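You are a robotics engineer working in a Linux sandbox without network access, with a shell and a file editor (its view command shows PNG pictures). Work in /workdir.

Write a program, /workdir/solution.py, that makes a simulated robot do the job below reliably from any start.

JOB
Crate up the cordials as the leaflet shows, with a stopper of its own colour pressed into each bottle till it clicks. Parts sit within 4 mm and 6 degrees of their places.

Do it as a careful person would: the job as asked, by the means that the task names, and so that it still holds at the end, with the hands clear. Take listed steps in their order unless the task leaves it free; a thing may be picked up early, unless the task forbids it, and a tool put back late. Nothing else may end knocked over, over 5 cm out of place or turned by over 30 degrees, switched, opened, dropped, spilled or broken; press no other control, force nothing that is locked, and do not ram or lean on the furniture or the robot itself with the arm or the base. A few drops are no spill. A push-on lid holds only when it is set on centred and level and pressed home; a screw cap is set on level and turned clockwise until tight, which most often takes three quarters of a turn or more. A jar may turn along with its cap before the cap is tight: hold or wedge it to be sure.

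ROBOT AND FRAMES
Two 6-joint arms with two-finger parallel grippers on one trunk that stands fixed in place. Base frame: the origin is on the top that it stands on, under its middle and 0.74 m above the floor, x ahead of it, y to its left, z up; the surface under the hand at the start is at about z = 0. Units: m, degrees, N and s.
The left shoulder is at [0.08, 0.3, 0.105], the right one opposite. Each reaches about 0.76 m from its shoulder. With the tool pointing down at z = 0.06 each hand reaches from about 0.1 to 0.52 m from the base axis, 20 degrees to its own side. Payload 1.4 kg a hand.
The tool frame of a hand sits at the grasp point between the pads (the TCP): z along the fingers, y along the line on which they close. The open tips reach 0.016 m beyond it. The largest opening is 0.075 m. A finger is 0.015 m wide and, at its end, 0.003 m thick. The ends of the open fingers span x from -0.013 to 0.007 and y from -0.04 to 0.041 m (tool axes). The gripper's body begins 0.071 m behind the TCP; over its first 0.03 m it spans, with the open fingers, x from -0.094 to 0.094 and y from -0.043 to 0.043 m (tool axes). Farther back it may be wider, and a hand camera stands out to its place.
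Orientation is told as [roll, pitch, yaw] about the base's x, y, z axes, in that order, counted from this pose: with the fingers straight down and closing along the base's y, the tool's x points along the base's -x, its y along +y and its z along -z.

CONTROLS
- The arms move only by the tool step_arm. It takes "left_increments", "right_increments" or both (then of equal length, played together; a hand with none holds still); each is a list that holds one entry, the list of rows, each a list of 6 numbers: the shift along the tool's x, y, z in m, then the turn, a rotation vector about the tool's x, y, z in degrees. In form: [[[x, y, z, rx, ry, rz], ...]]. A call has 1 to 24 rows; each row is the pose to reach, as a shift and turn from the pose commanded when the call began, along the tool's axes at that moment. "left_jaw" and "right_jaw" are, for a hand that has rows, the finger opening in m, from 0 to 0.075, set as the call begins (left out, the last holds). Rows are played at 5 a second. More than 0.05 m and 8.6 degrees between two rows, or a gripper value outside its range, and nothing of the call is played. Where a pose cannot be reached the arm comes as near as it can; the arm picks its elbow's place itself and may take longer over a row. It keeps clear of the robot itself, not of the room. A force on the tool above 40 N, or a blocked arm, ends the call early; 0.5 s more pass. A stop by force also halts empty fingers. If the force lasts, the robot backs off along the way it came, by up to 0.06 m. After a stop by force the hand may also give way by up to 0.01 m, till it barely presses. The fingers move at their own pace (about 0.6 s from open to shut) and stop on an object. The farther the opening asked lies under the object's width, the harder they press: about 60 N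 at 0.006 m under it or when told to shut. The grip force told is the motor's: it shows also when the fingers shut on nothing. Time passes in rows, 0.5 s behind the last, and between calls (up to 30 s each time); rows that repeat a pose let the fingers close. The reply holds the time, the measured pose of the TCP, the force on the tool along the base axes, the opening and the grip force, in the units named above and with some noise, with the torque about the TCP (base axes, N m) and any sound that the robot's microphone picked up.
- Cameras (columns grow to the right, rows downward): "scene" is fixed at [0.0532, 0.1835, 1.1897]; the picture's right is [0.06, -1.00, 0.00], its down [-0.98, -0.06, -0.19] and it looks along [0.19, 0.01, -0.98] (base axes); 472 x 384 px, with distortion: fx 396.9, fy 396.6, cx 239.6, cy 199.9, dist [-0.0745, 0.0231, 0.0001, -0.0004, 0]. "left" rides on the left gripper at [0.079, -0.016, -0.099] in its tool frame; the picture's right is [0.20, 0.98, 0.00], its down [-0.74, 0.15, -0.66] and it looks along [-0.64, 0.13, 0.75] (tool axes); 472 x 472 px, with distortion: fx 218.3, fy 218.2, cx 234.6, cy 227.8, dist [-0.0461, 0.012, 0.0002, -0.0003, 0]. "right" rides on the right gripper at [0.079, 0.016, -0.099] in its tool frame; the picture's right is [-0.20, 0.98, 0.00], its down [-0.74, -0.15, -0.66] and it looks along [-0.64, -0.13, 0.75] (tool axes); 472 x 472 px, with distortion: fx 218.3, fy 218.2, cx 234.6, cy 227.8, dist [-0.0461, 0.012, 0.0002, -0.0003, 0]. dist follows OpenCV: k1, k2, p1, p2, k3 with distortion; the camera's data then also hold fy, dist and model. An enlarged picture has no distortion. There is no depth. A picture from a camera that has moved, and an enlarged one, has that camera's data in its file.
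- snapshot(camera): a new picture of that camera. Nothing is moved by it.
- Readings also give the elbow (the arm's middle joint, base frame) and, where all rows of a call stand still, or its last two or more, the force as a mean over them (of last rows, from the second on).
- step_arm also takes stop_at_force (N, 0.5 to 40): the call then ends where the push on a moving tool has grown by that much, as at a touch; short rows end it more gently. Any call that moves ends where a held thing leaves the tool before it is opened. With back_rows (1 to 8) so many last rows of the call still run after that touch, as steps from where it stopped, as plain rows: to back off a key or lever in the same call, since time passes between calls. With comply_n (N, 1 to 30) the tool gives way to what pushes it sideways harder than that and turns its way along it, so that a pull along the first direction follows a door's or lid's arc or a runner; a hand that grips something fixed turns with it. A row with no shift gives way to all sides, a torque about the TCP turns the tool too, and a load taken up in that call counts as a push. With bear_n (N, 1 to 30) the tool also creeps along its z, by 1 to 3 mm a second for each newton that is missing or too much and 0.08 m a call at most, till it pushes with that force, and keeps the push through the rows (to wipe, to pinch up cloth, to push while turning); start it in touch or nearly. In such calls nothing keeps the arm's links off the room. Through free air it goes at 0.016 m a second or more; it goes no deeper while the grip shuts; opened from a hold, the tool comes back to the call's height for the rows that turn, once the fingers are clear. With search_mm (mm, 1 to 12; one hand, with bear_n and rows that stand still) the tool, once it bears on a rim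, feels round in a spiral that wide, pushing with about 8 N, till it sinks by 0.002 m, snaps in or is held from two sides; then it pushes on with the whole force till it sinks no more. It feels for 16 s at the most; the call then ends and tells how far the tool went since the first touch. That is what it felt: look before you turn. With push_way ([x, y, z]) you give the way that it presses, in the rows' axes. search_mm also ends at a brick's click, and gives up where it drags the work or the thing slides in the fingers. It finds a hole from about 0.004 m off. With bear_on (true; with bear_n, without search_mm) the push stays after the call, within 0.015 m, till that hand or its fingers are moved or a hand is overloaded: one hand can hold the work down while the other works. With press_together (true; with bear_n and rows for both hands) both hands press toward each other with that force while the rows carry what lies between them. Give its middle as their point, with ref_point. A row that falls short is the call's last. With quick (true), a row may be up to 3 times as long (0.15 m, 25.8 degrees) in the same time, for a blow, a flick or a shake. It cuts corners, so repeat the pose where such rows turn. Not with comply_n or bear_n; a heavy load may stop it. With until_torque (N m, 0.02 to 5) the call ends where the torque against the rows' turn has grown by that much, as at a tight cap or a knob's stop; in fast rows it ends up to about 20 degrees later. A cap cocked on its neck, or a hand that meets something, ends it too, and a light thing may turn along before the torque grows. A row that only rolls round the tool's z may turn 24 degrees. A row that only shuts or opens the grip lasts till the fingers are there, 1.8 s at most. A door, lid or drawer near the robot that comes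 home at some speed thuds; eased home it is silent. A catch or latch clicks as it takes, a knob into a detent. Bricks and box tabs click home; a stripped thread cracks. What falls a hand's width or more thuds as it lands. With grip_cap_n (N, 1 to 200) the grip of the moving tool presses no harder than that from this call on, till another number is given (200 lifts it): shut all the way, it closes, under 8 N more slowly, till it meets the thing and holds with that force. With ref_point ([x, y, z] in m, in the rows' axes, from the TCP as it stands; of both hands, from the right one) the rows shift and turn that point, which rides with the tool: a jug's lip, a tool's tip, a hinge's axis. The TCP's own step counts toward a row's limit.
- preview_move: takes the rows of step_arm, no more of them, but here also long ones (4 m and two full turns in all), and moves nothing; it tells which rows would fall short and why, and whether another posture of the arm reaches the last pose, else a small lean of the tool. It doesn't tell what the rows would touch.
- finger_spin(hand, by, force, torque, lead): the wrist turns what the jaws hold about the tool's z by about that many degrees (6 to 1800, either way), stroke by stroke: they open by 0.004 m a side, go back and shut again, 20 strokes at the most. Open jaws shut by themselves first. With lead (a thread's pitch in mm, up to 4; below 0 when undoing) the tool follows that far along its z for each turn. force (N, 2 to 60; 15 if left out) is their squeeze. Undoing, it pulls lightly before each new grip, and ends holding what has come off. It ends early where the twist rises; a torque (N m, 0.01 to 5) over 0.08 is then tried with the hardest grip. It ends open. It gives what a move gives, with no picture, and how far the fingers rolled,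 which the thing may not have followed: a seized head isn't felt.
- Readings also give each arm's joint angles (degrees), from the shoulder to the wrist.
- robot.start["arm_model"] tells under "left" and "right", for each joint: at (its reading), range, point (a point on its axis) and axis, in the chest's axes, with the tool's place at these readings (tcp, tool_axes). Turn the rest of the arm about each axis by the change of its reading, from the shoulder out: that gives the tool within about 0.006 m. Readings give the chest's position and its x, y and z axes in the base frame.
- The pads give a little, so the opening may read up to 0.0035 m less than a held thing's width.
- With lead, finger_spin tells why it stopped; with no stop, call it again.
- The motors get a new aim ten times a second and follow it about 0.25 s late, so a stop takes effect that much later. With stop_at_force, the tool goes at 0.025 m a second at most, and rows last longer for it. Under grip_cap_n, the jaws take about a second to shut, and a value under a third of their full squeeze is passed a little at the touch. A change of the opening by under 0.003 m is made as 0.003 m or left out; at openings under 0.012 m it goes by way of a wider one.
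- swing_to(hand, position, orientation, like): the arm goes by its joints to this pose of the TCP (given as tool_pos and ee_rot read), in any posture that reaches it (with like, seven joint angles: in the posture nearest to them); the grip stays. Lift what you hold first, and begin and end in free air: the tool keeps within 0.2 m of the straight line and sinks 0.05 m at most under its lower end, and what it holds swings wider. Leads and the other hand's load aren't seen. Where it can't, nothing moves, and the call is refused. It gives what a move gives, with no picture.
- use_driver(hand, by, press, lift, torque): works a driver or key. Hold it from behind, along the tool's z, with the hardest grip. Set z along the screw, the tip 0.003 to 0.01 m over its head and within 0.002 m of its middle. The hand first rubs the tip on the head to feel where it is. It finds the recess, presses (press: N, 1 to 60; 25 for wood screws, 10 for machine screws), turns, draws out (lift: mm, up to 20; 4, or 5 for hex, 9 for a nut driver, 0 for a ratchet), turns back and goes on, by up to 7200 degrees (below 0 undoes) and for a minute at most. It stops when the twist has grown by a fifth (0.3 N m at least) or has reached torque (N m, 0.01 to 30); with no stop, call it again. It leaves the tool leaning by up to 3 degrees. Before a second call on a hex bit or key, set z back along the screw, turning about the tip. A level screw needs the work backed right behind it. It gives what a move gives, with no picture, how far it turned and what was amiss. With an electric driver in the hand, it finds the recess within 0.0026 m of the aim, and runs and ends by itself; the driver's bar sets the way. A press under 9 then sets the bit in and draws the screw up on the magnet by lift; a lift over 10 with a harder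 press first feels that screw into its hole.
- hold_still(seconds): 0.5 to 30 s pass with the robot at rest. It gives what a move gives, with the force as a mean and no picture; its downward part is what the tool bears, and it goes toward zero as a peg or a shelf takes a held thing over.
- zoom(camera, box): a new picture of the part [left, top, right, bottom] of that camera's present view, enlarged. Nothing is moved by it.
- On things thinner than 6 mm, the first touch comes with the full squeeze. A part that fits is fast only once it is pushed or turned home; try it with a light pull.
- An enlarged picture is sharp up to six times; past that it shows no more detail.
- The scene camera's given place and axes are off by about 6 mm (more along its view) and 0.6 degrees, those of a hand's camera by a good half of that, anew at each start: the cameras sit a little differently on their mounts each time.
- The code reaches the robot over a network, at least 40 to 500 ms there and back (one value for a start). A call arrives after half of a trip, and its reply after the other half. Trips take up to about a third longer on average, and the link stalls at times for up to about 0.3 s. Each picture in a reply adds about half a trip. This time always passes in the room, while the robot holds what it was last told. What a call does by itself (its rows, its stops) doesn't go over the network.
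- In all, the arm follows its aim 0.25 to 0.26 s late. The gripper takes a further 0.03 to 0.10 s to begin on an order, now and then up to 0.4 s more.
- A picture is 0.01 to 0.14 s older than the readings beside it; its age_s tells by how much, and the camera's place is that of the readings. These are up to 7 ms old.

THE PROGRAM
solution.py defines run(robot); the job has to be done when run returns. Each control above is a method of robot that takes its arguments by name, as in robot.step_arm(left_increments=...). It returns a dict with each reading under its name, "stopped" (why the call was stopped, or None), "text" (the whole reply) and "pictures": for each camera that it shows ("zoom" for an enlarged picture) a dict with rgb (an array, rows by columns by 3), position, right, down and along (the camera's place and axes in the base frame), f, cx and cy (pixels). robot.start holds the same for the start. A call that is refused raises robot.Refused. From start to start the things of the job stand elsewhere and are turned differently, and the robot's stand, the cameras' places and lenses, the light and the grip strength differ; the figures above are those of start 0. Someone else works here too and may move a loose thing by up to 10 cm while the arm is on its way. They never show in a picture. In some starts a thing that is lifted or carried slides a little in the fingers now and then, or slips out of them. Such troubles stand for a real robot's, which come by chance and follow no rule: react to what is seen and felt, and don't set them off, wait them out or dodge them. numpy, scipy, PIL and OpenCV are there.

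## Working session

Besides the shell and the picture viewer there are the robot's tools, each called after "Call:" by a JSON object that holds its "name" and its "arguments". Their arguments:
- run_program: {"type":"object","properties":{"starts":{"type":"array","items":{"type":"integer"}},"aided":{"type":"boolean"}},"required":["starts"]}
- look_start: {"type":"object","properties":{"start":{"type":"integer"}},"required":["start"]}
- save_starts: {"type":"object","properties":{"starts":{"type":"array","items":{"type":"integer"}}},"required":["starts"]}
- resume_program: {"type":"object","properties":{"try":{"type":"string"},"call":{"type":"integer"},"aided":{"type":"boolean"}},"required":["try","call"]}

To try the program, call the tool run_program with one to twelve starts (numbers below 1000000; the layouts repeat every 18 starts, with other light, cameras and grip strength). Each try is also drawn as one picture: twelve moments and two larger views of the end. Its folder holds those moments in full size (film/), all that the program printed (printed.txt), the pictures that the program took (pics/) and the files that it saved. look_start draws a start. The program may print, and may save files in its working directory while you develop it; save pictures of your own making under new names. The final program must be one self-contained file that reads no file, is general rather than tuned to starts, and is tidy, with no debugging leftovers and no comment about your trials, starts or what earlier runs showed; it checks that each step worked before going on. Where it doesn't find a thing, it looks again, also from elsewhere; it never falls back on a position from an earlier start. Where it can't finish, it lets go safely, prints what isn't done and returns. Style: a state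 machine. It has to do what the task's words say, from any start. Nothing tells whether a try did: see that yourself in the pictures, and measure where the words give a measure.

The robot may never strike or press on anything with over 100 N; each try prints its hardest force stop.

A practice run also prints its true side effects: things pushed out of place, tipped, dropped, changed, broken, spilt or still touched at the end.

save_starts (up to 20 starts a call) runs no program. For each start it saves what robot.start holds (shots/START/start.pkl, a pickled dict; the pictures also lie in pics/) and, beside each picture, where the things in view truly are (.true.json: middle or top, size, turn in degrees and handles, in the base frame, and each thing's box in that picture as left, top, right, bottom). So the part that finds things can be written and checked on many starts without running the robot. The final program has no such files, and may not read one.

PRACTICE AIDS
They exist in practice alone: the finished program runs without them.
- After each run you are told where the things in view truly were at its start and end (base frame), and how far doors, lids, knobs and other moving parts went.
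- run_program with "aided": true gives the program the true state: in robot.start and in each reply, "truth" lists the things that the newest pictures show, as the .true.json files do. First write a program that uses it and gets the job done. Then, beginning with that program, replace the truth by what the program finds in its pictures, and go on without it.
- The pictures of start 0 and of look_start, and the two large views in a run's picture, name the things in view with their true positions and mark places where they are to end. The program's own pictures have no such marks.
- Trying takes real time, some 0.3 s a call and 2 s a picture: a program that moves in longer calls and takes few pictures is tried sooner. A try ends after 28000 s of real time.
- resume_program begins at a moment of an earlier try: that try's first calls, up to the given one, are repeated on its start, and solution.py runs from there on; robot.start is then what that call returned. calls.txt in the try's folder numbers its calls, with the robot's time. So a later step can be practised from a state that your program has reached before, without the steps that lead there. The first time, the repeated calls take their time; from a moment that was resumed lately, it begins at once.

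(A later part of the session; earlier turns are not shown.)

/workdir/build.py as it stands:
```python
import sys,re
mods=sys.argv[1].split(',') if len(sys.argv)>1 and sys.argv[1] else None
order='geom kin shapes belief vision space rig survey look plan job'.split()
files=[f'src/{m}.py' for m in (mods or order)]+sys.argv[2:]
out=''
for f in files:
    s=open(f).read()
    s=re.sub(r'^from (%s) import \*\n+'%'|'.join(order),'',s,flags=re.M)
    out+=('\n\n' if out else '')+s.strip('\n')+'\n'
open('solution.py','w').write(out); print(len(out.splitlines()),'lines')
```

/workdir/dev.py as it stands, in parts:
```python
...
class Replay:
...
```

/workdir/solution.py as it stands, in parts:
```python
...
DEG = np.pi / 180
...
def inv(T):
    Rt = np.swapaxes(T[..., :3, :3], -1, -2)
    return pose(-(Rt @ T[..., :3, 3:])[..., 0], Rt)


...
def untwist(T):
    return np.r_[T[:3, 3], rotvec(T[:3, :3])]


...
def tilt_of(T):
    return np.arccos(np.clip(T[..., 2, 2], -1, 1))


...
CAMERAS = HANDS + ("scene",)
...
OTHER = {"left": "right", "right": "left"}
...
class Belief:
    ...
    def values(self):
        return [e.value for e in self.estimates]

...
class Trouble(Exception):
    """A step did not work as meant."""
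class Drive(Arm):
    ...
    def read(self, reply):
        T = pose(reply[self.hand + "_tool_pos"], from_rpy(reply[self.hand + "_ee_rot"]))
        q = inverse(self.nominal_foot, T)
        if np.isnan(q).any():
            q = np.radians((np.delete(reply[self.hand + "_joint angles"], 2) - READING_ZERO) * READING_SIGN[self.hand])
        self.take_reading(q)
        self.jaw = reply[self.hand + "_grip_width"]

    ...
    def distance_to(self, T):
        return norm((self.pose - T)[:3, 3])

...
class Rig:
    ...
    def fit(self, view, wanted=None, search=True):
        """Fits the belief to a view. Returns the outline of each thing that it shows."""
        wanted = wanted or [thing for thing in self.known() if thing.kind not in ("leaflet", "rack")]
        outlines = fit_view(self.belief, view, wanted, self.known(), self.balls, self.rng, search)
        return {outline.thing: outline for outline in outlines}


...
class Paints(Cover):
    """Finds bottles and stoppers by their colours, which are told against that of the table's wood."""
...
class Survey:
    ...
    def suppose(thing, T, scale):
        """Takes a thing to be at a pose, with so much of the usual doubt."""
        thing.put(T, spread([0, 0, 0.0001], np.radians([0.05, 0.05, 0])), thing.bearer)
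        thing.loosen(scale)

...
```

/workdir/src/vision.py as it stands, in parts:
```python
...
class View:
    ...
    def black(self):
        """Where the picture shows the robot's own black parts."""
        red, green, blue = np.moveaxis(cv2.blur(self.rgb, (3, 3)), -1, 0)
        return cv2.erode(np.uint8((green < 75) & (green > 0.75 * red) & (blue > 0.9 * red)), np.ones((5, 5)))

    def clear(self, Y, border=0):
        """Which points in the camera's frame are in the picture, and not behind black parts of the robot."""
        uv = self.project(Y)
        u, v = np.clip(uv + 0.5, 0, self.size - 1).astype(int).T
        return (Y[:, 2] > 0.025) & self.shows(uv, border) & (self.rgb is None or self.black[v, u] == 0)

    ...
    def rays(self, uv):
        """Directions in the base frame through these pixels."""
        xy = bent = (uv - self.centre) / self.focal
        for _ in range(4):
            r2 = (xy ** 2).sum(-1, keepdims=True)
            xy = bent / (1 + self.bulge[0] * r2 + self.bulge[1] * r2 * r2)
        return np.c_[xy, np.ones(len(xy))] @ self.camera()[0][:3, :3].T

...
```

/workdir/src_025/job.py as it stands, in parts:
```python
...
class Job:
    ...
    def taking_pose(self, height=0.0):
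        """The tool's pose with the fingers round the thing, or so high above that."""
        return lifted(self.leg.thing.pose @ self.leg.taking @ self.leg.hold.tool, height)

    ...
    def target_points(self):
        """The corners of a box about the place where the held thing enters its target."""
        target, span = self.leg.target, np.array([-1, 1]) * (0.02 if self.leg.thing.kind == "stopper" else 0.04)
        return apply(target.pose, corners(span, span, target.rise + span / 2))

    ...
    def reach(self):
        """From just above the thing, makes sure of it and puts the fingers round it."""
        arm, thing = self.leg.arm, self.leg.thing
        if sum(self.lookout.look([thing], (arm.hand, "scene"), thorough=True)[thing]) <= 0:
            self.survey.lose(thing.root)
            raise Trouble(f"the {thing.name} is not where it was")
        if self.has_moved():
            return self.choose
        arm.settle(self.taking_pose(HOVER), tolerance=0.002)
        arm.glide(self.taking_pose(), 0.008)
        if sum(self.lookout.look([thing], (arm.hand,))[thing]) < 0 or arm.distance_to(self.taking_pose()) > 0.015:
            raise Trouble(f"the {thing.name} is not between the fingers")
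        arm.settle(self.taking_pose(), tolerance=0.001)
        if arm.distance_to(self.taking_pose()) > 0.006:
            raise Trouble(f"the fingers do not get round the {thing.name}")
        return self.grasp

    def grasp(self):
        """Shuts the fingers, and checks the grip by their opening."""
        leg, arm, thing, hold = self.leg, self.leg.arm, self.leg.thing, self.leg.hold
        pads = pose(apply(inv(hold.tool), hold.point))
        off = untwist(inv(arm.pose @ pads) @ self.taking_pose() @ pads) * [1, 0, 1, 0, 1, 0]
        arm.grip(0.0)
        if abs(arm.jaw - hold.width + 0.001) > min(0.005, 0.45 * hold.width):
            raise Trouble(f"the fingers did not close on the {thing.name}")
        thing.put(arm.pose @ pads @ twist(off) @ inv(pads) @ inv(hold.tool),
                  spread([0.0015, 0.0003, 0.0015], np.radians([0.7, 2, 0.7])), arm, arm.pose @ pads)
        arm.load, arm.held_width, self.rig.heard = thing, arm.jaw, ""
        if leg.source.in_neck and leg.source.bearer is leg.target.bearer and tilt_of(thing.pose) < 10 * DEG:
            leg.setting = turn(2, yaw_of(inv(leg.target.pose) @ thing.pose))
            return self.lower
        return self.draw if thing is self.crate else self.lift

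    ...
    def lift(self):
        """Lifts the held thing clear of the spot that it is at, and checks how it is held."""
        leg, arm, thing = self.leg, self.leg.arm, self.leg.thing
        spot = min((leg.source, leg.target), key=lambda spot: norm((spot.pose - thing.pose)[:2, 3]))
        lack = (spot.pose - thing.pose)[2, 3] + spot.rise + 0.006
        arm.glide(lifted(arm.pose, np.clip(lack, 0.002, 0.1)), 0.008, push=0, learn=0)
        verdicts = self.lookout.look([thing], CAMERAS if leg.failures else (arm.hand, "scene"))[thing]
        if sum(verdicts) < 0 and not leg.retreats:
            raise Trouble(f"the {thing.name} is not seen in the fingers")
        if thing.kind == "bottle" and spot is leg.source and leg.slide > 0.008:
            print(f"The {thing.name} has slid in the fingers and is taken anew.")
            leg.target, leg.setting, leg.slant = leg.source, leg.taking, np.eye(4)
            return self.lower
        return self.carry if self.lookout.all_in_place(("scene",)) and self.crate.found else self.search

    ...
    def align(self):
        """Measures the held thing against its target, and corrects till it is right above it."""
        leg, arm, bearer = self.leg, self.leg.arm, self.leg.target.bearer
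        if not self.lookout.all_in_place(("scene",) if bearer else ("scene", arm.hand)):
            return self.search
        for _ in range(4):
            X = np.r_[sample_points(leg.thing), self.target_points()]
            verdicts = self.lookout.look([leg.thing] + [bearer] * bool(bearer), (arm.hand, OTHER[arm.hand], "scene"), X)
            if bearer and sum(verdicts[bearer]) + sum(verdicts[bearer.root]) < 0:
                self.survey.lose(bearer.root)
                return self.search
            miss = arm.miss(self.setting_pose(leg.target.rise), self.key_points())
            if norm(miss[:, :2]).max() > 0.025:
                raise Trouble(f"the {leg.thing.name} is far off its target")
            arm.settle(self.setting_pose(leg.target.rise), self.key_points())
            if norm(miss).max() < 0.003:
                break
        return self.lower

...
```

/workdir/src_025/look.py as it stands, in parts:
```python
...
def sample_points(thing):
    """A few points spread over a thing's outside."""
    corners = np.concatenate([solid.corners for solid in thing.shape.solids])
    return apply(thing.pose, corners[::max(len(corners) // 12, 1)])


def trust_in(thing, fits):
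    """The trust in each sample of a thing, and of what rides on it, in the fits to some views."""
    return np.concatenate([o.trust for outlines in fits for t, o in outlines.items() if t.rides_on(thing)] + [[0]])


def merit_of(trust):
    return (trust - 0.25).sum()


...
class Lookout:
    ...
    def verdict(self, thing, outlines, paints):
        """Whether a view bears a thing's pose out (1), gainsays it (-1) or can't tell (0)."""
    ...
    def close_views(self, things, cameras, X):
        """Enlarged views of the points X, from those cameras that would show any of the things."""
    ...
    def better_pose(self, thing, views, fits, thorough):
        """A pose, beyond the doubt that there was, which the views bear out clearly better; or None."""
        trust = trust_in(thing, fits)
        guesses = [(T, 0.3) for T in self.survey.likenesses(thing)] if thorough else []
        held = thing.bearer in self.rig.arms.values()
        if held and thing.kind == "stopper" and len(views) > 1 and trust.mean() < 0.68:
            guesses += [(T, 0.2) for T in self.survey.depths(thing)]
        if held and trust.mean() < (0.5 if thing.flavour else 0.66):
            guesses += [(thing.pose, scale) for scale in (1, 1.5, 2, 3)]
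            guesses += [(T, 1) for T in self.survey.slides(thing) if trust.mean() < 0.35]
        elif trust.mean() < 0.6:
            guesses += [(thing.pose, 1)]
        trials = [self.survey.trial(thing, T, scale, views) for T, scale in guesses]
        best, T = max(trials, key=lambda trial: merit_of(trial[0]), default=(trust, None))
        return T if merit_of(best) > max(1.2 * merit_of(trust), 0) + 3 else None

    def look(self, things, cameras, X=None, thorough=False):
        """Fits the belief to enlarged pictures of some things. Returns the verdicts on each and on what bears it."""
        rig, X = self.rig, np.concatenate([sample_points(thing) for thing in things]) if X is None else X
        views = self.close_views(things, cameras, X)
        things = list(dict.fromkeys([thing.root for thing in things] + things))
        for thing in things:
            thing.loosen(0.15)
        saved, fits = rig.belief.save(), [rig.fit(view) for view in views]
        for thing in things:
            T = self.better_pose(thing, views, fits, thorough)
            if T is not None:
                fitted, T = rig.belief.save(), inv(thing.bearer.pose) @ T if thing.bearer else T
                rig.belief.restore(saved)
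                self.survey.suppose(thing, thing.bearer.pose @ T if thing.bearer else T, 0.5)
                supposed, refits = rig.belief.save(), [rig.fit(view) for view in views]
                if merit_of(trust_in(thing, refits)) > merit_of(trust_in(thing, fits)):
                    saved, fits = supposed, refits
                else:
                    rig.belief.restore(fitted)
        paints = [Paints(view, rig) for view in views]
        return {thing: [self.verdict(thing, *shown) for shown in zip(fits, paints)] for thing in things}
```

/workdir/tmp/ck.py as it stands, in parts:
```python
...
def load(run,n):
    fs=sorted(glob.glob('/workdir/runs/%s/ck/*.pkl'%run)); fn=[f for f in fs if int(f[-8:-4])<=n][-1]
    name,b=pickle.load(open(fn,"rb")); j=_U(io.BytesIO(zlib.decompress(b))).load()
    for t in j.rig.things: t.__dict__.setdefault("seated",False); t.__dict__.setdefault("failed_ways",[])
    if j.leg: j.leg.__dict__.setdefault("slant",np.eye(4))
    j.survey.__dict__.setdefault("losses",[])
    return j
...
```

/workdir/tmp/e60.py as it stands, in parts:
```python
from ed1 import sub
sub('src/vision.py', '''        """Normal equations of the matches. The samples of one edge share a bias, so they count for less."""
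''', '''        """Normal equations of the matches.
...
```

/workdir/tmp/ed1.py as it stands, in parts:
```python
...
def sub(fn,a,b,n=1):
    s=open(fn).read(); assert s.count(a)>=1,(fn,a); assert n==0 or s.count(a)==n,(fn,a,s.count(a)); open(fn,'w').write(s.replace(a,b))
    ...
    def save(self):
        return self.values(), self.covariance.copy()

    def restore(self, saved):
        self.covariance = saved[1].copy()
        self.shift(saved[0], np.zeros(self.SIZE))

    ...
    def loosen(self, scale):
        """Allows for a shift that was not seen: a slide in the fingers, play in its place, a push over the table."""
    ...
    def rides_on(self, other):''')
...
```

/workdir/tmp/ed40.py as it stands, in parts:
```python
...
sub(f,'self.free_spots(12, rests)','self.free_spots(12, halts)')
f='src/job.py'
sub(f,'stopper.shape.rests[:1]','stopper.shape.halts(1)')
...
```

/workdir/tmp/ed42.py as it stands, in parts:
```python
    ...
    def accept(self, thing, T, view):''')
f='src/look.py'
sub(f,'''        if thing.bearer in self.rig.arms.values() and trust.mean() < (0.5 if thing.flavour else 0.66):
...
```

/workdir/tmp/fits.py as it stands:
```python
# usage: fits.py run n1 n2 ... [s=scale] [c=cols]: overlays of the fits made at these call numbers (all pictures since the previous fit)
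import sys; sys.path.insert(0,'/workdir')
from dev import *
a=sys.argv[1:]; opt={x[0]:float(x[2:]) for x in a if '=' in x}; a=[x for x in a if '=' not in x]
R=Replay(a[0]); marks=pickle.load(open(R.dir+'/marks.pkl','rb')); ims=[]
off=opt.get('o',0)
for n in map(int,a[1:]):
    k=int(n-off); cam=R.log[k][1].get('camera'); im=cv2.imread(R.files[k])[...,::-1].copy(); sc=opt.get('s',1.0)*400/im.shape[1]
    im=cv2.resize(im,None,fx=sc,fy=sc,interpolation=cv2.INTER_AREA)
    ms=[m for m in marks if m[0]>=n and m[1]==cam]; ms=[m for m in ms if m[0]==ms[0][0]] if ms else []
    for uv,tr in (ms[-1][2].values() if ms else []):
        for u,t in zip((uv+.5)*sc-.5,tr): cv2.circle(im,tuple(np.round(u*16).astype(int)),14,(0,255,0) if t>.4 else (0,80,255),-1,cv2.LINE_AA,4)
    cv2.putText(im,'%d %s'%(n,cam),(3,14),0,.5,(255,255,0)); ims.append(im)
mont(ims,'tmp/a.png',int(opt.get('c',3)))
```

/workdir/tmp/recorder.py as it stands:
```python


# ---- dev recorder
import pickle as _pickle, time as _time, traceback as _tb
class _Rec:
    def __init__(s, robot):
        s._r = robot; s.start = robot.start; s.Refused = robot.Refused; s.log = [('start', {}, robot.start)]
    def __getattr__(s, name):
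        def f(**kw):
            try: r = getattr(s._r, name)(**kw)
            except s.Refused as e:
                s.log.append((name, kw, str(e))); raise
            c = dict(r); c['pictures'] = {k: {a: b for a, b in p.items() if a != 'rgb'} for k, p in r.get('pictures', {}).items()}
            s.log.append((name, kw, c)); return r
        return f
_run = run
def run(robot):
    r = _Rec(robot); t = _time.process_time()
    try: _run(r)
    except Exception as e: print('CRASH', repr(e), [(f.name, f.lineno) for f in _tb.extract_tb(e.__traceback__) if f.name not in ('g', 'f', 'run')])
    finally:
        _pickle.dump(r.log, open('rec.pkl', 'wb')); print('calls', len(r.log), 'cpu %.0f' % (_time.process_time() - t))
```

```bash
cd /workdir; cat > tmp/e61.py <<'E'
from ed1 import sub
sub('src/vision.py', '''        """Where the picture shows the robot's own black parts."""
        red, green, blue = np.moveaxis(cv2.blur(self.rgb, (3, 3)), -1, 0)
        return cv2.erode(np.uint8((green < 75) & (green > 0.75 * red) & (blue > 0.9 * red)), np.ones((5, 5)))
''','''        """Where the picture shows the robot's own black parts, or is too dark to show anything."""
        red, green, blue = np.moveaxis(cv2.blur(self.rgb, (3, 3)), -1, 0)
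        grey, dark = (green < 75) & (green > 0.75 * red) & (blue > 0.9 * red), (red < 12) & (blue < 12)
        return cv2.erode(np.uint8(grey | dark), np.ones((5, 5)))
''')
sub('src/vision.py', "and not behind black parts of the robot.", "and not in its black parts.")
old=open('src/look.py').read(); i=old.index('    def look(self, things')
new='''    def refined_fits(self, things, views, thorough):
        """Fits the belief to some views, and tries other poses for the things that do not fit well."""
        rig = self.rig
        saved, fits = rig.belief.save(), [rig.fit(view) for view in views]
        for thing in things:
            T = self.better_pose(thing, views, fits, thorough)
            if T is not None:
                fitted, T = rig.belief.save(), inv(thing.bearer.pose) @ T if thing.bearer else T
                rig.belief.restore(saved)
                self.survey.suppose(thing, thing.bearer.pose @ T if thing.bearer else T, 0.5)
                supposed, refits = rig.belief.save(), [rig.fit(view) for view in views]
                if merit_of(trust_in(thing, refits)) > merit_of(trust_in(thing, fits)):
                    saved, fits = supposed, refits
                else:
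                    rig.belief.restore(fitted)
        return fits

    def look(self, things, cameras, X=None, thorough=False, strict=False):
        """Fits the belief to enlarged pictures of some things. Returns the verdicts on each and on what bears it.

        In a strict look it is not enough that the first thing is about there: its edges have to fit, too.
        """
        rig, X = self.rig, np.concatenate([sample_points(thing) for thing in things]) if X is None else X
        views, first = self.close_views(things, cameras, X), things[0]
        things = list(dict.fromkeys([thing.root for thing in things] + things))
        for thing in things:
            thing.loosen(0.15)
        saved, fits = rig.belief.save(), self.refined_fits(things, views, thorough)
        if any(misfits(thing, fits, 0.42) for thing in things):  # an arm may be farther off than was thought
            fitted = rig.belief.save()
            rig.belief.restore(saved)
            for arm in rig.arms.values():
                arm.wobble.loosen(10 * arm.WOBBLE)
            refits = self.refined_fits(things, views, thorough)
            if clearly_better(trust_in(None, refits), trust_in(None, fits)):
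                fits = refits
            else:
                rig.belief.restore(fitted)
        paints = [Paints(view, rig) for view in views]
        verdicts = {thing: [self.verdict(thing, *shown) for shown in zip(fits, paints)] for thing in things}
        return {**verdicts, first: [-1]} if strict and misfits(first, fits, 0.3) else verdicts
'''
open('src/look.py','w').write(old[:i]+new)
sub('src/look.py','''    """The trust in each sample of a thing, and of what rides on it, in the fits to some views."""
    return np.concatenate([o.trust for outlines in fits for t, o in outlines.items() if t.rides_on(thing)] + [[0]])


def merit_of(trust):
    return (trust - 0.25).sum()
''','''    """The trust in each sample of a thing and of what rides on it (of all things, for None) in some fits."""
    outlines = [outline for fit in fits for part, outline in fit.items() if thing is None or part.rides_on(thing)]
    return np.concatenate([outline.trust for outline in outlines] + [[0]])


def merit_of(trust):
    return (trust - 0.25).sum()


def clearly_better(trust, other):
    return merit_of(trust) > max(1.2 * merit_of(other), 0) + 3


def misfits(thing, fits, least):
    """Whether much of a thing is in sight, and yet its edges are not where they should be."""
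    trust = trust_in(thing, fits)
    return len(trust) > 40 and trust.mean() < least
''')
sub('src/look.py',"return T if merit_of(best) > max(1.2 * merit_of(trust), 0) + 3 else None","return T if clearly_better(best, trust) else None")
sub('src/job.py','''        if sum(self.lookout.look([thing], (arm.hand,))[thing]) < 0 or arm.distance_to(self.taking_pose()) > 0.015:
''','''        verdicts = self.lookout.look([thing], (arm.hand,), strict=not self.leg.source.in_neck)[thing]
        if sum(verdicts) < 0 or arm.distance_to(self.taking_pose()) > 0.015:
''')
sub('src/job.py','''        if leg.source.in_neck and leg.source.bearer is leg.target.bearer and tilt_of(thing.pose) < 10 * DEG:
''','''        set_in = leg.source.in_neck and leg.source.bearer is leg.target.bearer and leg.target.reseats < 2
        if set_in and tilt_of(thing.pose) < 10 * DEG:
''')
sub('src/job.py',"self.lookout.look([thing], CAMERAS if leg.failures else (arm.hand, \"scene\"))[thing]","self.lookout.look([thing], CAMERAS if leg.failures else (arm.hand, \"scene\"), strict=True)[thing]")
sub('src/job.py','''            verdicts = self.lookout.look([leg.thing] + [bearer] * bool(bearer), (arm.hand, OTHER[arm.hand], "scene"), X)
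''','''            verdicts = self.lookout.look(things, (arm.hand, OTHER[arm.hand], "scene"), X, strict=True)
            if sum(verdicts[leg.thing]) < 0 and not leg.retreats:
                raise Trouble(f"the {leg.thing.name} is not seen in the fingers")
''')
sub('src/job.py','''        for _ in range(4):
            X = np.r_[sample_points(leg.thing), self.target_points()]
''','''        for _ in range(4):
            things, X = [leg.thing] + [bearer] * bool(bearer), np.r_[sample_points(leg.thing), self.target_points()]
''')
E
./py tmp/e61.py; ./py build.py; awk 'length>120' solution.py; cat > tmp/t57.py <<'E'
from ck import *
import time
j=load('025_start84',770); R=Replay('025_start84'); R.k=770; j.rig.robot=R; s=j.choose
while s.__name__!='reach': s=s()
t=j.leg.thing; t0=time.time()
print(j.lookout.look([t],(j.leg.arm.hand,'scene'),thorough=True)[t], t.middle, tilt_of(t.pose)/DEG, untwist(j.leg.arm.wobble.value)*1e3, R.k, time.time()-t0)
E
./py tmp/t57.py
```

```text
2710 lines
[1] [0.2   0.233 0.015] 0.003503238645205099 [ 5.272 -3.44   1.804  7.145 16.567 -4.547] 779 1.4936587810516357
```

```bash
cd /workdir; cat tmp/mkres.py; ./py tmp/mkres.py 025_start84 770
```

```text
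# usage: mkres.py run n [stop-expression]: dev build that goes on from a checkpoint
import sys,subprocess,base64,pickle
run,n=sys.argv[1],int(sys.argv[2]); stop=sys.argv[3] if len(sys.argv)>3 else 'False'; extra=sys.argv[4] if len(sys.argv)>4 else 'pass'
b=base64.b64encode(open('runs/%s/ck/%04d.pkl'%(run,n),'rb').read()).decode()
open('tmp/_res.py','w').write('''
# ---- dev resume
_CK = %r
def run(robot):
    import base64, io, zlib
    name, b = _pk.loads(base64.b64decode(_CK)); job = _U(io.BytesIO(zlib.decompress(b))).load()
    job.rig.robot = robot; _S['n'] = %d; _S['job'] = job; job.prepare = getattr(job, name); job.troubles = 0
    _S['stop'] = lambda job, name: %s
    %s
    try: job.run()
    finally:
        _pk.dump(_marks, open('marks.pkl', 'wb')); _pk.dump(_verd, open('verd.pkl', 'wb')); print('pictures', _S['pic'], 'time', _S['t'])
''' % (b,n,stop,extra))
s=open('tmp/trace.py').read().replace("robot, self.rig.robot = self.rig.robot, None;","robot, self.rig.robot = self.rig.robot, None; self.__dict__.pop('prepare', None);"); open('tmp/_trace.py','w').write(s)
subprocess.run(['./py','build.py','','tmp/_trace.py','tmp/_res.py','tmp/recorder.py'])
2842 lines
```

Call:
{"name": "resume_program", "arguments": {"try": "025_start84", "call": 770, "aided": true}}

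```text
start 84: the program ran to its end; ended at 1497 s after 44 calls; force stops 0; side effects: none; picture: runs/026_start84/film.png
truly, at the start (base frame, m): cordial crate middle [0.377, -0.225, 0.037], turned -87.0 degrees; long divider middle [0.354, 0.048, 0.055], turned -125.0 degrees; short divider middle [0.272, 0.105, 0.055], turned -125.0 degrees; short divider middle [0.313, 0.076, 0.055], turned -125.0 degrees; plum cordial bottle middle [0.144, -0.551, 0.083], turned 117.0 degrees; apple cordial bottle middle [0.478, -0.523, 0.083], turned -128.0 degrees; rhubarb cordial bottle middle [0.369, -0.527, 0.083], turned 140.0 degrees; rhubarb cordial bottle middle [0.522, -0.408, 0.083], turned 143.0 degrees; apple cordial bottle middle [0.322, -0.405, 0.083], turned -10.0 degrees; plum cordial bottle middle [0.531, -0.231, 0.083], turned 128.0 degrees; purple stopper middle [0.251, -0.441, 0.015], turned 114.0 degrees; yellow stopper middle [0.503, -0.317, 0.015], turned 138.0 degrees; pink stopper middle [0.188, -0.157, 0.015], turned 124.0 degrees; pink stopper middle [0.375, -0.628, 0.015], turned -93.0 degrees; yellow stopper middle [0.148, -0.47, 0.015], turned 63.0 degrees; purple stopper middle [0.285, -0.178, 0.013], turned 30.0 degrees
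truly, at the end (base frame, m): cordial crate middle [0.378, -0.226, 0.037], turned -98.0 degrees; long divider middle [0.377, -0.225, 0.051], turned -98.0 degrees; short divider middle [0.374, -0.254, 0.051], turned 172.0 degrees; short divider middle [0.382, -0.196, 0.051], turned 173.0 degrees; plum cordial bottle middle [0.416, -0.171, 0.091], turned -153.0 degrees; apple cordial bottle middle [0.408, -0.228, 0.091], turned -63.0 degrees; rhubarb cordial bottle middle [0.357, -0.163, 0.091], turned -161.0 degrees; rhubarb cordial bottle middle [0.4, -0.286, 0.091], turned -167.0 degrees; apple cordial bottle middle [0.35, -0.221, 0.091], turned 44.0 degrees; plum cordial bottle middle [0.34, -0.277, 0.091], turned 105.0 degrees; purple stopper middle [0.416, -0.171, 0.174], turned 166.0 degrees; yellow stopper middle [0.35, -0.221, 0.174], turned 132.0 degrees; pink stopper middle [0.4, -0.286, 0.174], turned 105.0 degrees; pink stopper middle [0.357, -0.163, 0.174], turned -31.0 degrees; yellow stopper middle [0.408, -0.228, 0.174], turned 168.0 degrees; purple stopper middle [0.34, -0.277, 0.174], turned 25.0 degrees
The crate is packed and all bottles are stoppered.
pictures 14 time 1497.1
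calls 45 cpu 12
```

```bash
cd /workdir; ./py tmp/mkres.py 025_start84 825
```

```text
2842 lines
```

Call:
{"name": "resume_program", "arguments": {"try": "025_start84", "call": 825, "aided": true}}

```text
start 84: the program ran to its end; ended at 2007 s after 257 calls; force stops 1, the hardest at 40 N; side effects: none; picture: runs/027_start84/film.png
truly, at the start (base frame, m): cordial crate middle [0.377, -0.225, 0.037], turned -87.0 degrees; long divider middle [0.354, 0.048, 0.055], turned -125.0 degrees; short divider middle [0.272, 0.105, 0.055], turned -125.0 degrees; short divider middle [0.313, 0.076, 0.055], turned -125.0 degrees; plum cordial bottle middle [0.144, -0.551, 0.083], turned 117.0 degrees; apple cordial bottle middle [0.478, -0.523, 0.083], turned -128.0 degrees; rhubarb cordial bottle middle [0.369, -0.527, 0.083], turned 140.0 degrees; rhubarb cordial bottle middle [0.522, -0.408, 0.083], turned 143.0 degrees; apple cordial bottle middle [0.322, -0.405, 0.083], turned -10.0 degrees; plum cordial bottle middle [0.531, -0.231, 0.083], turned 128.0 degrees; purple stopper middle [0.251, -0.441, 0.015], turned 114.0 degrees; yellow stopper middle [0.503, -0.317, 0.015], turned 138.0 degrees; pink stopper middle [0.188, -0.157, 0.015], turned 124.0 degrees; pink stopper middle [0.375, -0.628, 0.015], turned -93.0 degrees; yellow stopper middle [0.148, -0.47, 0.015], turned 63.0 degrees; purple stopper middle [0.285, -0.178, 0.013], turned 30.0 degrees
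truly, at the end (base frame, m): cordial crate middle [0.378, -0.226, 0.037], turned -98.0 degrees; long divider middle [0.378, -0.225, 0.051], turned -97.0 degrees; short divider middle [0.374, -0.254, 0.051], turned 171.0 degrees; short divider middle [0.382, -0.196, 0.051], turned 170.0 degrees; plum cordial bottle middle [0.416, -0.171, 0.091], turned -153.0 degrees; apple cordial bottle middle [0.408, -0.228, 0.091], turned -63.0 degrees; rhubarb cordial bottle middle [0.357, -0.163, 0.091], turned -161.0 degrees; rhubarb cordial bottle middle [0.4, -0.288, 0.091], turned -167.0 degrees; apple cordial bottle middle [0.35, -0.221, 0.091], turned 46.0 degrees; plum cordial bottle middle [0.341, -0.277, 0.091], turned 102.0 degrees; purple stopper middle [0.416, -0.171, 0.174], turned 166.0 degrees; yellow stopper middle [0.35, -0.221, 0.174], turned 134.0 degrees; pink stopper middle [0.4, -0.288, 0.174], turned 105.0 degrees; pink stopper middle [0.357, -0.163, 0.174], turned -31.0 degrees; yellow stopper middle [0.408, -0.228, 0.174], turned 168.0 degrees; purple stopper middle [0.341, -0.277, 0.174], turned -48.0 degrees
Trouble: the plum stopper did not click.
Trouble: the plum stopper is not seen in the fingers.
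Trouble: the plum stopper is not seen in the fingers.
Trouble: the plum stopper is not seen in the fingers.
Trouble: the plum stopper does not go into its place.
Trouble: the right arm was stopped.
Trouble: the plum stopper is not seen where it was set down.
The crate is packed and all bottles are stoppered.
pictures 90 time 2006.3
calls 258 cpu 97
```

```bash
cd /workdir; ./lg 027_start84 825 1100 | grep -v "fit scene 0" | cut -c1-170 | awk '/CARRY/{c++} c>=1' | head -120
```

```text
 864 CARRY
 865 go right [ 4. 1. -10. -12. 1. -2.] miss [0.2 0.4 0.7]
 865 ALIGN
 868 fit right stopper n69 s0.40 err[13.5 11.5 -8.2] tilt 4.3/69 | bottle n100 s0.40 err[11.8 15.8 -0.8] tilt 0.1/0 miss [ 1. -0.2 33.2]
 868 fit left stopper n64 s0.16 err[13.5 11.1 -8.2] tilt 4.3/69 | bottle n50 s0.59 err[11.7 15.4 -0.8] tilt 0.1/0 miss [ 1. -0.2 33.2]
 868 BETTER plum stopper [ 7.3 -1.2 -0.1 -2.6 -16.8 -0.3] err[13.5 11.1 -8.2] tilt 4.3/69
 868 fit right stopper n64 s0.47 err[17.1 11.2 -8.8] tilt 22.7/69 | bottle n103 s0.39 err[11.6 15.8 -0.8] tilt 0.1/0 miss [ 9.3 -0.9 33.7]
 868 fit left stopper n55 s0.09 err[16.9 10.7 -8.8] tilt 22.7/69 | bottle n49 s0.55 err[11.4 15.3 -0.8] tilt 0.1/0 miss [ 9.3 -0.9 33.7]
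 868 fit right stopper n68 s0.38 err[12.7 11.3 -8.3] tilt 4.9/69 | bottle n103 s0.40 err[11.5 15.8 -0.8] tilt 0.1/0 miss [ 0.6 -0.5 33.1]
 868 fit left stopper n63 s0.14 err[12.7 11.4 -8.3] tilt 4.8/69 | bottle n56 s0.62 err[11.5 15.9 -0.8] tilt 0.1/0 miss [ 0.5 -0.5 33.1]
 868 BETTER plum stopper [ 7.1 -0.7 -0.2 -1.7 -16.6 -0.5] err[12.7 11.4 -8.3] tilt 4.8/69
 868 fit right stopper n63 s0.47 err[16.1 11.1 -8.3] tilt 24.2/69 | bottle n104 s0.45 err[11.8 15.7 -0.8] tilt 0.1/0 miss [ 8.5 -0.8 34.3]
 868 fit left stopper n54 s0.10 err[16. 11.2 -8.3] tilt 24.2/69 | bottle n55 s0.61 err[11.7 15.9 -0.8] tilt 0.1/0 miss [ 8.5 -0.8 34.3]
 868 NEG plum stopper left seen 0.72 match -0.23 n55 s0.09 err[16.9 10.7 -8.8] tilt 22.7/69
 868 TROUBLE the plum stopper is not seen in the fingers
 868 RECOVER
 868 LIFT
 869 glide r miss [0.9 0.5 1.3] h 37.0 push 0.0 F [-4. -0. -4.] jaw 29.5 tilt 0.1
 871 fit left stopper n64 s0.10 err[16.3 11.1 -7.5] tilt 22.7/69 | bottle n57 s0.60 err[11.4 15.3 -0.8] tilt 0.1/0 miss [10.7 -0.5 36.9]
 871 fit right stopper n63 s0.43 err[16.8 11. -7.5] tilt 24.5/69 | bottle n74 s0.42 err[11.5 15.3 -0.8] tilt 0.1/0 miss [11.5 -0.6 37.1]
 871 BETTER plum stopper [-1.2 0.2 3. -0. -1.5 -0.1] err[16.8 11. -7.5] tilt 24.5/69
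 871 fit left stopper n62 s0.11 err[14.1 11.3 -5.4] tilt 25.9/69 | bottle n57 s0.60 err[11.4 15.3 -0.8] tilt 0.1/0 miss [ 9.3 -0.3 39.4]
 871 fit right stopper n59 s0.48 err[14.8 11.3 -6.1] tilt 28.9/69 | bottle n74 s0.42 err[11.5 15.3 -0.8] tilt 0.1/0 miss [10.5 -0.3 39.1]
 871 fit left stopper n62 s0.22 err[16.3 11.1 -7.5] tilt 22.7/69 | bottle n60 s0.63 err[11.4 15.3 -0.8] tilt 0.1/0 miss [10.7 -0.5 36.9]
 871 fit right stopper n63 s0.43 err[16.5 10.9 -8.1] tilt 24.8/69 | bottle n78 s0.41 err[11.4 15.2 -0.8] tilt 0.1/0 miss [11.4 -0.6 36.6]
 871 NEG plum stopper left seen 0.75 match -0.11 n62 s0.11 err[14.8 11.3 -6.1] tilt 28.9/69
 871 TROUBLE the plum stopper is not seen in the fingers
 871 RECOVER
 871 LIFT
 872 glide r miss [ 0.1 0.3 -0.5] h 40.6 push 0.0 F [-3. -1. -3.] jaw 29.4 tilt 0.1
 874 fit left stopper n62 s0.09 err[15.3 10.5 -6.6] tilt 28.8/69 | bottle n57 s0.61 err[11.5 15.3 -0.8] tilt 0.1/0 miss [10.9 0. 40.5]
 874 fit right stopper n55 s0.52 err[15.2 10.4 -6.4] tilt 29.5/69 | bottle n71 s0.43 err[11.6 15.3 -0.8] tilt 0.1/0 miss [10.9 -0.1 40.8]
 874 BETTER plum stopper [ 2.5 -0.2 0.8 -0.6 -8.9 -0.5] err[15.2 10.4 -6.4] tilt 29.5/69
 874 fit left stopper n61 s0.07 err[15.2 10.5 -5.9] tilt 38.4/69 | bottle n57 s0.60 err[11.5 15.3 -0.8] tilt 0.1/0 miss [12.8 -0.1 42.6]
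 874 fit right stopper n55 s0.54 err[15.2 10.4 -5.6] tilt 39.7/69 | bottle n71 s0.43 err[11.6 15.3 -0.8] tilt 0.1/0 miss [13. -0.2 43.1]
 874 fit left stopper n63 s0.26 err[12.5 8.3 0.9] tilt 28.8/69 | bottle n59 s0.62 err[11.5 15.3 -0.8] tilt 0.1/0 miss [ 8.1 -2.4 48. ]
 874 fit right stopper n53 s0.44 err[11.7 10.2 0.9] tilt 28.8/69 | bottle n71 s0.36 err[11.5 15.3 -0.8] tilt 0.1/0 miss [ 7.3 -0.3 48. ]
 874 NEG plum stopper left seen 0.69 match -0.07 n61 s0.07 err[15.2 10.4 -5.6] tilt 39.7/69
 874 TROUBLE the plum stopper is not seen in the fingers
 874 RECOVER
 874 LIFT
 875 glide r miss [1. 0.3 0.5] h 45.6 push 0.0 F [-3. -0. -4.] jaw 29.4 tilt 0.1
 877 fit left stopper n61 s0.08 err[14.6 10.7 -5.3] tilt 39.7/69 | bottle n58 s0.63 err[11.5 15.3 -0.8] tilt 0.1/0 miss [14.5 0.1 45.4]
 877 fit right stopper n54 s0.56 err[14.6 10.6 -5.3] tilt 40.4/69 | bottle n70 s0.41 err[11.6 15.3 -0.8] tilt 0.1/0 miss [14.6 0.1 45.5]
 877 BETTER plum stopper [ 8.3 -1. 6.1 -1.1 -22. -1.2] err[14.6 10.6 -5.3] tilt 40.4/69
 877 fit left stopper n52 s0.54 err[13.8 10.3 0.1] tilt 60.5/69 | bottle n58 s0.63 err[11.5 15.3 -0.8] tilt 0.1/0 miss [17.1 -0.3 54.8]
 877 fit right stopper n45 s0.34 err[13.8 10.3 0. ] tilt 60.6/69 | bottle n70 s0.41 err[11.6 15.3 -0.8] tilt 0.1/0 miss [17.1 -0.3 54.8]
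 878 CARRY
 880 go right [-22. -6. 14. -17. 37. -97.] miss [ 0.9 1.5 -0.7]
 880 ALIGN
 884 fit right stopper n44 s0.32 err[ 7.8 16.8 -2.1] tilt 0.2/46 | bottle n16 s0.08 err[10.2 15.4 -0.8] tilt 0.1/0 miss [ 2.8 1.2 32.2]
 884 fit left stopper n66 s0.23 err[ 8.2 17.1 -2. ] tilt 0.2/46 | bottle n55 s0.60 err[10.6 15.9 -0.8] tilt 0.1/0 miss [ 2.8 1.1 32.3]
 884 fit scene stopper n25 s0.28 err[ 8.8 17.5 -1.8] tilt 0.4/46 | bottle n34 s0.41 err[11.2 15.7 -0.8] tilt 0.1/0 miss [ 2.9 1.8 32.5]
 884 BETTER plum stopper [ -1.3 1.1 -14.4 0.3 -3.4 1.2] err[ 8.8 17.5 -1.8] tilt 0.4/46
 884 fit right stopper n33 s0.38 err[ 10.5 19.7 -16.3] tilt 1.8/46 | bottle n29 s0.29 err[10.1 15.7 -0.8] tilt 0.1/0 miss [ 5.5 3.5 18.1]
 884 fit left stopper n67 s0.12 err[ 10.9 20. -16.2] tilt 1.8/46 | bottle n47 s0.61 err[10.5 16. -0.8] tilt 0.1/0 miss [ 5.5 3.5 18.2]
 884 fit scene stopper n25 s0.32 err[ 11.2 19.7 -16.1] tilt 1.6/46 | bottle n32 s0.37 err[11.1 15.8 -0.8] tilt 0.1/0 miss [ 5.3 3.5 18.3]
 884 fit right stopper n44 s0.31 err[ 8. 13.4 -2.7] tilt 1.2/46 | bottle n16 s0.22 err[10.4 15.3 -0.9] tilt 0.1/0 miss [ 2.8 -1.5 31.7]
 884 fit left stopper n67 s0.27 err[ 8. 13.4 -3.1] tilt 0.7/46 | bottle n57 s0.60 err[10.5 15.4 -0.9] tilt 0.1/0 miss [ 2.6 -2.1 31.3]
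 884 fit scene stopper n25 s0.19 err[ 8.9 14. -3. ] tilt 0.8/46 | bottle n41 s0.38 err[11.4 15.6 -0.8] tilt 0.1/0 miss [ 2.5 -1.7 31.3]
 884 NEG plum bottle right seen 0.36 match -1.00 n16 s0.08 err[11.2 15.7 -0.8] tilt 0.1/0
 885 glide r miss [-1.2 1.5 0.5] h 21.5 push 0.0 F [ 2. -1. 2.] jaw 29.3 tilt 0.7
 886 glide r miss [-0.8 0.2 0.4] h 21.4 push 0.0 F [ 1. 0. -2.] jaw 29.3 tilt 0.2
 887 glide r miss [ 0.1 -0.3 1. ] h 22.0 push 0.0 F [ 2. -1. 1.] jaw 29.3 tilt 0.4
 890 fit right stopper n46 s0.31 err[ 8.1 18.4 -2.5] tilt 0.5/47 | bottle n14 s0.06 err[10.7 16.8 -0.8] tilt 0.1/0 miss [ 1.7 -1.5 21.9]
 890 fit left stopper n66 s0.18 err[ 8.2 18.1 -2.5] tilt 0.5/47 | bottle n62 s0.64 err[10.9 16.7 -0.8] tilt 0.1/0 miss [ 1.6 -1.7 21.9]
 890 fit scene stopper n25 s0.49 err[ 9. 18.4 -2.4] tilt 2.4/47 | bottle n34 s0.33 err[11.3 16.1 -0.8] tilt 0.1/0 miss [ 2.3 -0.2 21.9]
 890 BETTER plum stopper [ -6.2 -0.4 -16.9 -1.3 10.4 0.8] err[ 9. 18.4 -2.4] tilt 2.4/47
 890 fit right stopper n43 s0.46 err[ 10.8 23.6 -19.2] tilt 11.1/47 | bottle n23 s0.26 err[10.6 17. -0.8] tilt 0.1/0 miss [5.3 6.1 5.4]
 890 fit left stopper n69 s0.18 err[ 10.8 23.2 -19.3] tilt 11.0/47 | bottle n30 s0.62 err[10.8 16.7 -0.8] tilt 0.1/0 miss [5.2 6.1 5.3]
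 890 fit scene stopper n27 s0.33 err[ 11. 22.6 -19.6] tilt 11.9/47 | bottle n29 s0.40 err[11.1 16.3 -0.8] tilt 0.1/0 miss [5.2 6.1 5.1]
 890 fit right stopper n46 s0.34 err[ 8.1 15. -3.1] tilt 1.2/47 | bottle n15 s0.25 err[10.6 15.5 -0.8] tilt 0.1/0 miss [ 1.8 -3.3 21.2]
 890 fit left stopper n67 s0.23 err[ 8.1 15.1 -3.1] tilt 1.2/47 | bottle n63 s0.64 err[10.7 15.7 -0.8] tilt 0.1/0 miss [ 1.7 -3.4 21.2]
 890 fit scene stopper n26 s0.17 err[ 8.9 15.3 -3. ] tilt 1.1/47 | bottle n35 s0.34 err[11.5 15.6 -0.8] tilt 0.1/0 miss [ 1.6 -3.1 21.4]
 890 BETTER plum stopper [-10.2 1.2 -7.7 1.1 22.9 2.3] err[ 8.9 15.3 -3. ] tilt 1.1/47
 890 fit right stopper n42 s0.32 err[ 11.7 20.7 -10.7] tilt 23.0/47 | bottle n18 s0.30 err[10.9 15.8 -0.8] tilt 0.1/0 miss [ 7.5 6.8 14.8]
 890 fit left stopper n64 s0.15 err[ 11.7 20.7 -10.7] tilt 23.0/47 | bottle n52 s0.60 err[10.9 15.8 -0.8] tilt 0.1/0 miss [ 7.6 6.8 14.8]
 890 fit scene stopper n27 s0.43 err[12.3 20.6 -9.1] tilt 24.5/47 | bottle n34 s0.35 err[11.5 15.9 -0.8] tilt 0.1/0 miss [ 7.7 7.1 16.6]
 890 NEG plum stopper left seen 1.00 match -0.67 n69 s0.18 err[ 11. 22.6 -19.6] tilt 11.9/47
 890 NEG plum bottle right seen 0.39 match -0.79 n23 s0.26 err[11.1 16.3 -0.8] tilt 0.1/0
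 891 glide r miss [ 1. -2.4 0.6] h 21.6 push 0.0 F [-0. -0. -3.] jaw 29.1 tilt 0.5
 892 glide r miss [ 1. -0.3 0.8] h 21.8 push 0.0 F [-3. -0. -2.] jaw 29.1 tilt 0.2
 893 glide r miss [ 0.6 -0.1 -0.4] h 20.6 push 0.0 F [ 2. -1. 2.] jaw 29.1 tilt 0.3
 896 fit right stopper n46 s0.36 err[ 9.2 18.8 -20.5] tilt 0.1/50 | bottle n25 s0.17 err[10.8 16. -0.8] tilt 0.1/0 miss [ 1.6 -0.2 19.8]
 896 fit left stopper n74 s0.07 err[ 9.4 18.9 -20.4] tilt 0.1/50 | bottle n54 s0.63 err[11. 16.2 -0.8] tilt 0.1/0 miss [ 1.6 -0.3 20. ]
 896 fit scene stopper n22 s0.16 err[ 9.6 18.9 -20.4] tilt 0.2/50 | bottle n29 s0.41 err[11.3 15.8 -0.8] tilt 0.1/0 miss [ 1.5 0.1 19.9]
 896 BETTER plum stopper [ 1. -0.8 13.4 -0.1 0.4 0.2] err[ 9.6 18.9 -20.4] tilt 0.2/50
 896 fit right stopper n60 s0.46 err[ 8.2 18.1 -7.8] tilt 1.0/50 | bottle n27 s0.18 err[10.8 16. -0.8] tilt 0.1/0 miss [ 0.6 -0.7 32.5]
 896 fit left stopper n78 s0.15 err[ 8.4 18.2 -7.7] tilt 1.0/50 | bottle n65 s0.65 err[11. 16.2 -0.8] tilt 0.1/0 miss [ 0.6 -0.8 32.6]
 896 fit scene stopper n22 s0.25 err[ 8.7 18.2 -7.8] tilt 1.7/50 | bottle n32 s0.42 err[11.3 15.8 -0.8] tilt 0.1/0 miss [ 0.7 -0.3 32.5]
 896 fit right stopper n46 s0.36 err[ 9.6 16.9 -21. ] tilt 0.6/50 | bottle n27 s0.24 err[10.8 15.3 -0.8] tilt 0.1/0 miss [ 1.8 -1.3 19.3]
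 896 fit left stopper n77 s0.08 err[ 9.6 16.9 -21. ] tilt 0.6/50 | bottle n54 s0.64 err[10.9 15.4 -0.8] tilt 0.1/0 miss [ 1.8 -1.4 19.3]
 896 fit scene stopper n23 s0.20 err[ 10.1 17.6 -20.9] tilt 0.6/50 | bottle n34 s0.39 err[11.4 15.6 -0.8] tilt 0.1/0 miss [ 1.7 -0.9 19.5]
 896 BETTER plum stopper [-0. -1.9 16.1 -0.9 1.2 1.6] err[ 10.1 17.6 -20.9] tilt 0.6/50
 896 fit right stopper n58 s0.47 err[ 8.3 16.4 -7.5] tilt 3.1/50 | bottle n36 s0.36 err[11.1 15.1 -0.8] tilt 0.1/0 miss [ 0.5 -0.9 32.8]
 896 fit left stopper n81 s0.16 err[ 8.3 16.4 -7.5] tilt 3.1/50 | bottle n64 s0.60 err[11.1 15.1 -0.8] tilt 0.1/0 miss [ 0.5 -0.9 32.8]
 896 fit scene stopper n24 s0.25 err[ 8.9 17.4 -4.9] tilt 2.9/50 | bottle n37 s0.36 err[11.6 15.6 -0.8] tilt 0.1/0 miss [ 0.5 -0.5 35.4]
 896 NEG plum bottle right seen 0.53 match -0.54 n27 s0.18 err[11.3 15.8 -0.8] tilt 0.1/0
 897 glide r miss [-1.2 1. -0. ] h 21.0 push 0.0 F [ 2. -3. 2.] jaw 29.0 tilt 0.4
 898 glide r miss [-1.3 0.3 -0.5] h 20.5 push 0.0 F [ 1. -1. 1.] jaw 29.0 tilt 0.3
 899 glide r miss [-0.2 0. -0.8] h 20.2 push 0.0 F [ 0. -1. 1.] jaw 29.0 tilt 0.3
 902 fit right stopper n56 s0.44 err[ 9.3 18.4 -8.1] tilt 0.7/51 | bottle n30 s0.24 err[11. 15.8 -0.8] tilt 0.1/0 miss [ 1.5 -0.3 19.3]
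 902 fit left stopper n70 s0.16 err[ 9.4 18.4 -8. ] tilt 0.7/51 | bottle n59 s0.63 err[11.1 16. -0.8] tilt 0.1/0 miss [ 1.5 -0.5 19.3]
 902 fit scene stopper n23 s0.33 err[ 9.7 18.6 -7.5] tilt 1.7/51 | bottle n26 s0.41 err[11.5 15.6 -0.8] tilt 0.1/0 miss [ 1.6 0.3 19.9]
 902 BETTER plum stopper [-0. 0. -0.4 0. 0.4 0. ] err[ 9.7 18.6 -7.5] tilt 1.7/51
 902 fit right stopper n55 s0.51 err[ 9.4 18.2 -8.2] tilt 1.9/51 | bottle n37 s0.28 err[11.3 16. -0.8] tilt 0.1/0 miss [ 1.4 -0.4 19.1]
 902 fit left stopper n73 s0.15 err[ 9.4 18.2 -8.2] tilt 1.9/51 | bottle n55 s0.63 err[11.2 16. -0.8] tilt 0.1/0 miss [ 1.5 -0.4 19.2]
 902 fit scene stopper n22 s0.41 err[ 9.8 18.4 -5.6] tilt 2.9/51 | bottle n28 s0.39 err[11.5 15.8 -0.8] tilt 0.1/0 miss [ 1.9 0.3 21.7]
 902 fit right stopper n57 s0.42 err[ 9.2 17. -7.7] tilt 0.7/51 | bottle n33 s0.23 err[11.1 15.2 -0.8] tilt 0.1/0 miss [ 1.3 -1. 19.7]
 902 fit left stopper n69 s0.14 err[ 9.2 17. -7.7] tilt 0.7/51 | bottle n52 s0.60 err[11.1 15.3 -0.8] tilt 0.1/0 miss [ 1.3 -1.2 19.7]
 902 fit scene stopper n24 s0.50 err[ 9.8 17.9 -5.9] tilt 0.9/51 | bottle n27 s0.40 err[11.8 15.4 -0.8] tilt 0.1/0 miss [ 1.2 -0.3 21.4]
 902 BETTER plum stopper [ 0.7 -0.7 0.8 -1.7 -2.1 0.7] err[ 9.8 17.9 -5.9] tilt 0.9/51
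 902 fit right stopper n57 s0.50 err[ 9.9 19.2 -6.4] tilt 1.7/51 | bottle n27 s0.19 err[11.3 16.4 -0.8] tilt 0.1/0 miss [ 1.3 -0. 20.9]
 902 fit left stopper n71 s0.19 err[ 9.9 19.3 -6.4] tilt 1.7/51 | bottle n57 s0.62 err[11.4 16.5 -0.8] tilt 0.1/0 miss [ 1.3 -0.2 20.9]
 902 fit scene stopper n22 s0.28 err[10.1 18.9 -6. ] tilt 1.6/51 | bottle n26 s0.43 err[11.7 15.6 -0.8] tilt 0.1/0 miss [ 1.1 0.4 21.4]
 902 NEG plum bottle right seen 0.66 match -0.35 n37 s0.28 err[11.5 15.8 -0.8] tilt 0.1/0
 903 glide r miss [ 1.4 -0.7 0.5] h 21.5 push 0.0 F [-3. 0. -4.] jaw 29.0 tilt 0.4
 904 glide r miss [ 1.2 -1. 0.1] h 21.1 push 0.0 F [-2. 0. -3.] jaw 28.8 tilt 0.3
 905 glide r miss [1.4 0.3 0.2] h 21.2 push 0.0 F [-0. -0. -1.] jaw 28.8 tilt 0.3
 906 glide r miss [-0.9 0.3 0.5] h 21.5 push 0.0 F [-2. 1. -3.] jaw 28.8 tilt 0.3
```

```bash
cd /workdir; ./py tmp/fits.py 027_start84 867 868 876 877 882 883 o=825 s=1.0 c=3;  ./lg 027_start84 906 1100 | grep -v "fit \|glide\|BETTER" | cut -c1-170 | head -70
```

```text
 906 LOWER
 945 TROUBLE the plum stopper does not go into its place
 945 RECOVER
 945 LIFT
 949 NEG plum stopper right seen 0.72 match 0.11 n44 s0.05 err[ 3.4 13. -2.1] tilt 0.3/89
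 950 CARRY
 952 TEXT right hand out of reach, approached as far as the arm can: row 19 (row 19: the arm would meet the other arm; short by 0.005 m and 6.0 degrees)
 953 TROUBLE the right arm was stopped
 953 RECOVER
 953 LIFT
 955 NEG plum stopper right seen 0.78 match 0.16 n42 s0.03 err[ 5.1 4.1 -3.9] tilt 10.7/95
 956 CARRY
 958 go right [-54. -13. 45. -22. 19. -42.] miss [ 0.8 1.5 -0.3]
 958 ALIGN
 986 LOWER
 990 RELEASE
 993 VERIFY
 995 NEG plum stopper right seen 1.00 match -1.00 n45 s0.00 err[-30.2 48.1 -0.5] tilt 0.0/0
 995 NEG plum stopper scene seen 0.61 match -1.00 n14 s0.00 err[-30.2 48.1 -0.5] tilt 0.0/0
 995 LOST plum stopper [ 184.8 -338.9 14.5]
 995 TROUBLE the plum stopper is not seen where it was set down
 995 RECOVER
 997 SEARCH
1009 FOUND plum stopper scene [ 231.8 -374.6 14.5] err[16.8 12.4 -0.5] tilt 0.0/0
1037 CHOOSE
1037 APPROACH plum stopper [ 231.6 -375. 14.5] right lean 28 [ 0. 0. 26.4] price 3.9 to [ 352.6 -262.2 158.2]
1038 go left [-68. 13. -24. -31. 35. 35.] miss [ 0. 0.6 -1.7]
1039 go right [-14. -25. 11. -11. -21. -42.] miss [-9.3 2.2 -5.1]
1042 go right [-14. -27. 49. -42. -20. -42.] miss [-10.2 3.4 -0.6]
1042 REACH
1053 GRASP
1054 LIFT
1057 CARRY
1059 go right [ 7. -4. -3. -19. -6. -12.] miss [-0.2 -1.7 -0.8]
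1059 ALIGN
1066 LOWER
1072 PRESS
1073 TEXT heard: snap
1073 RELEASE
1076 VERIFY
1078 CHOOSE
1078 INSPECT
1080 go left [ 15. -15. -25. -15. 0. 0.] miss [0.4 1.7 5.2]
1081 go right [-15. -15. -25. -15. 0. 0.] miss [ 0.9 -0.1 1.3]
1082 REPORT
```

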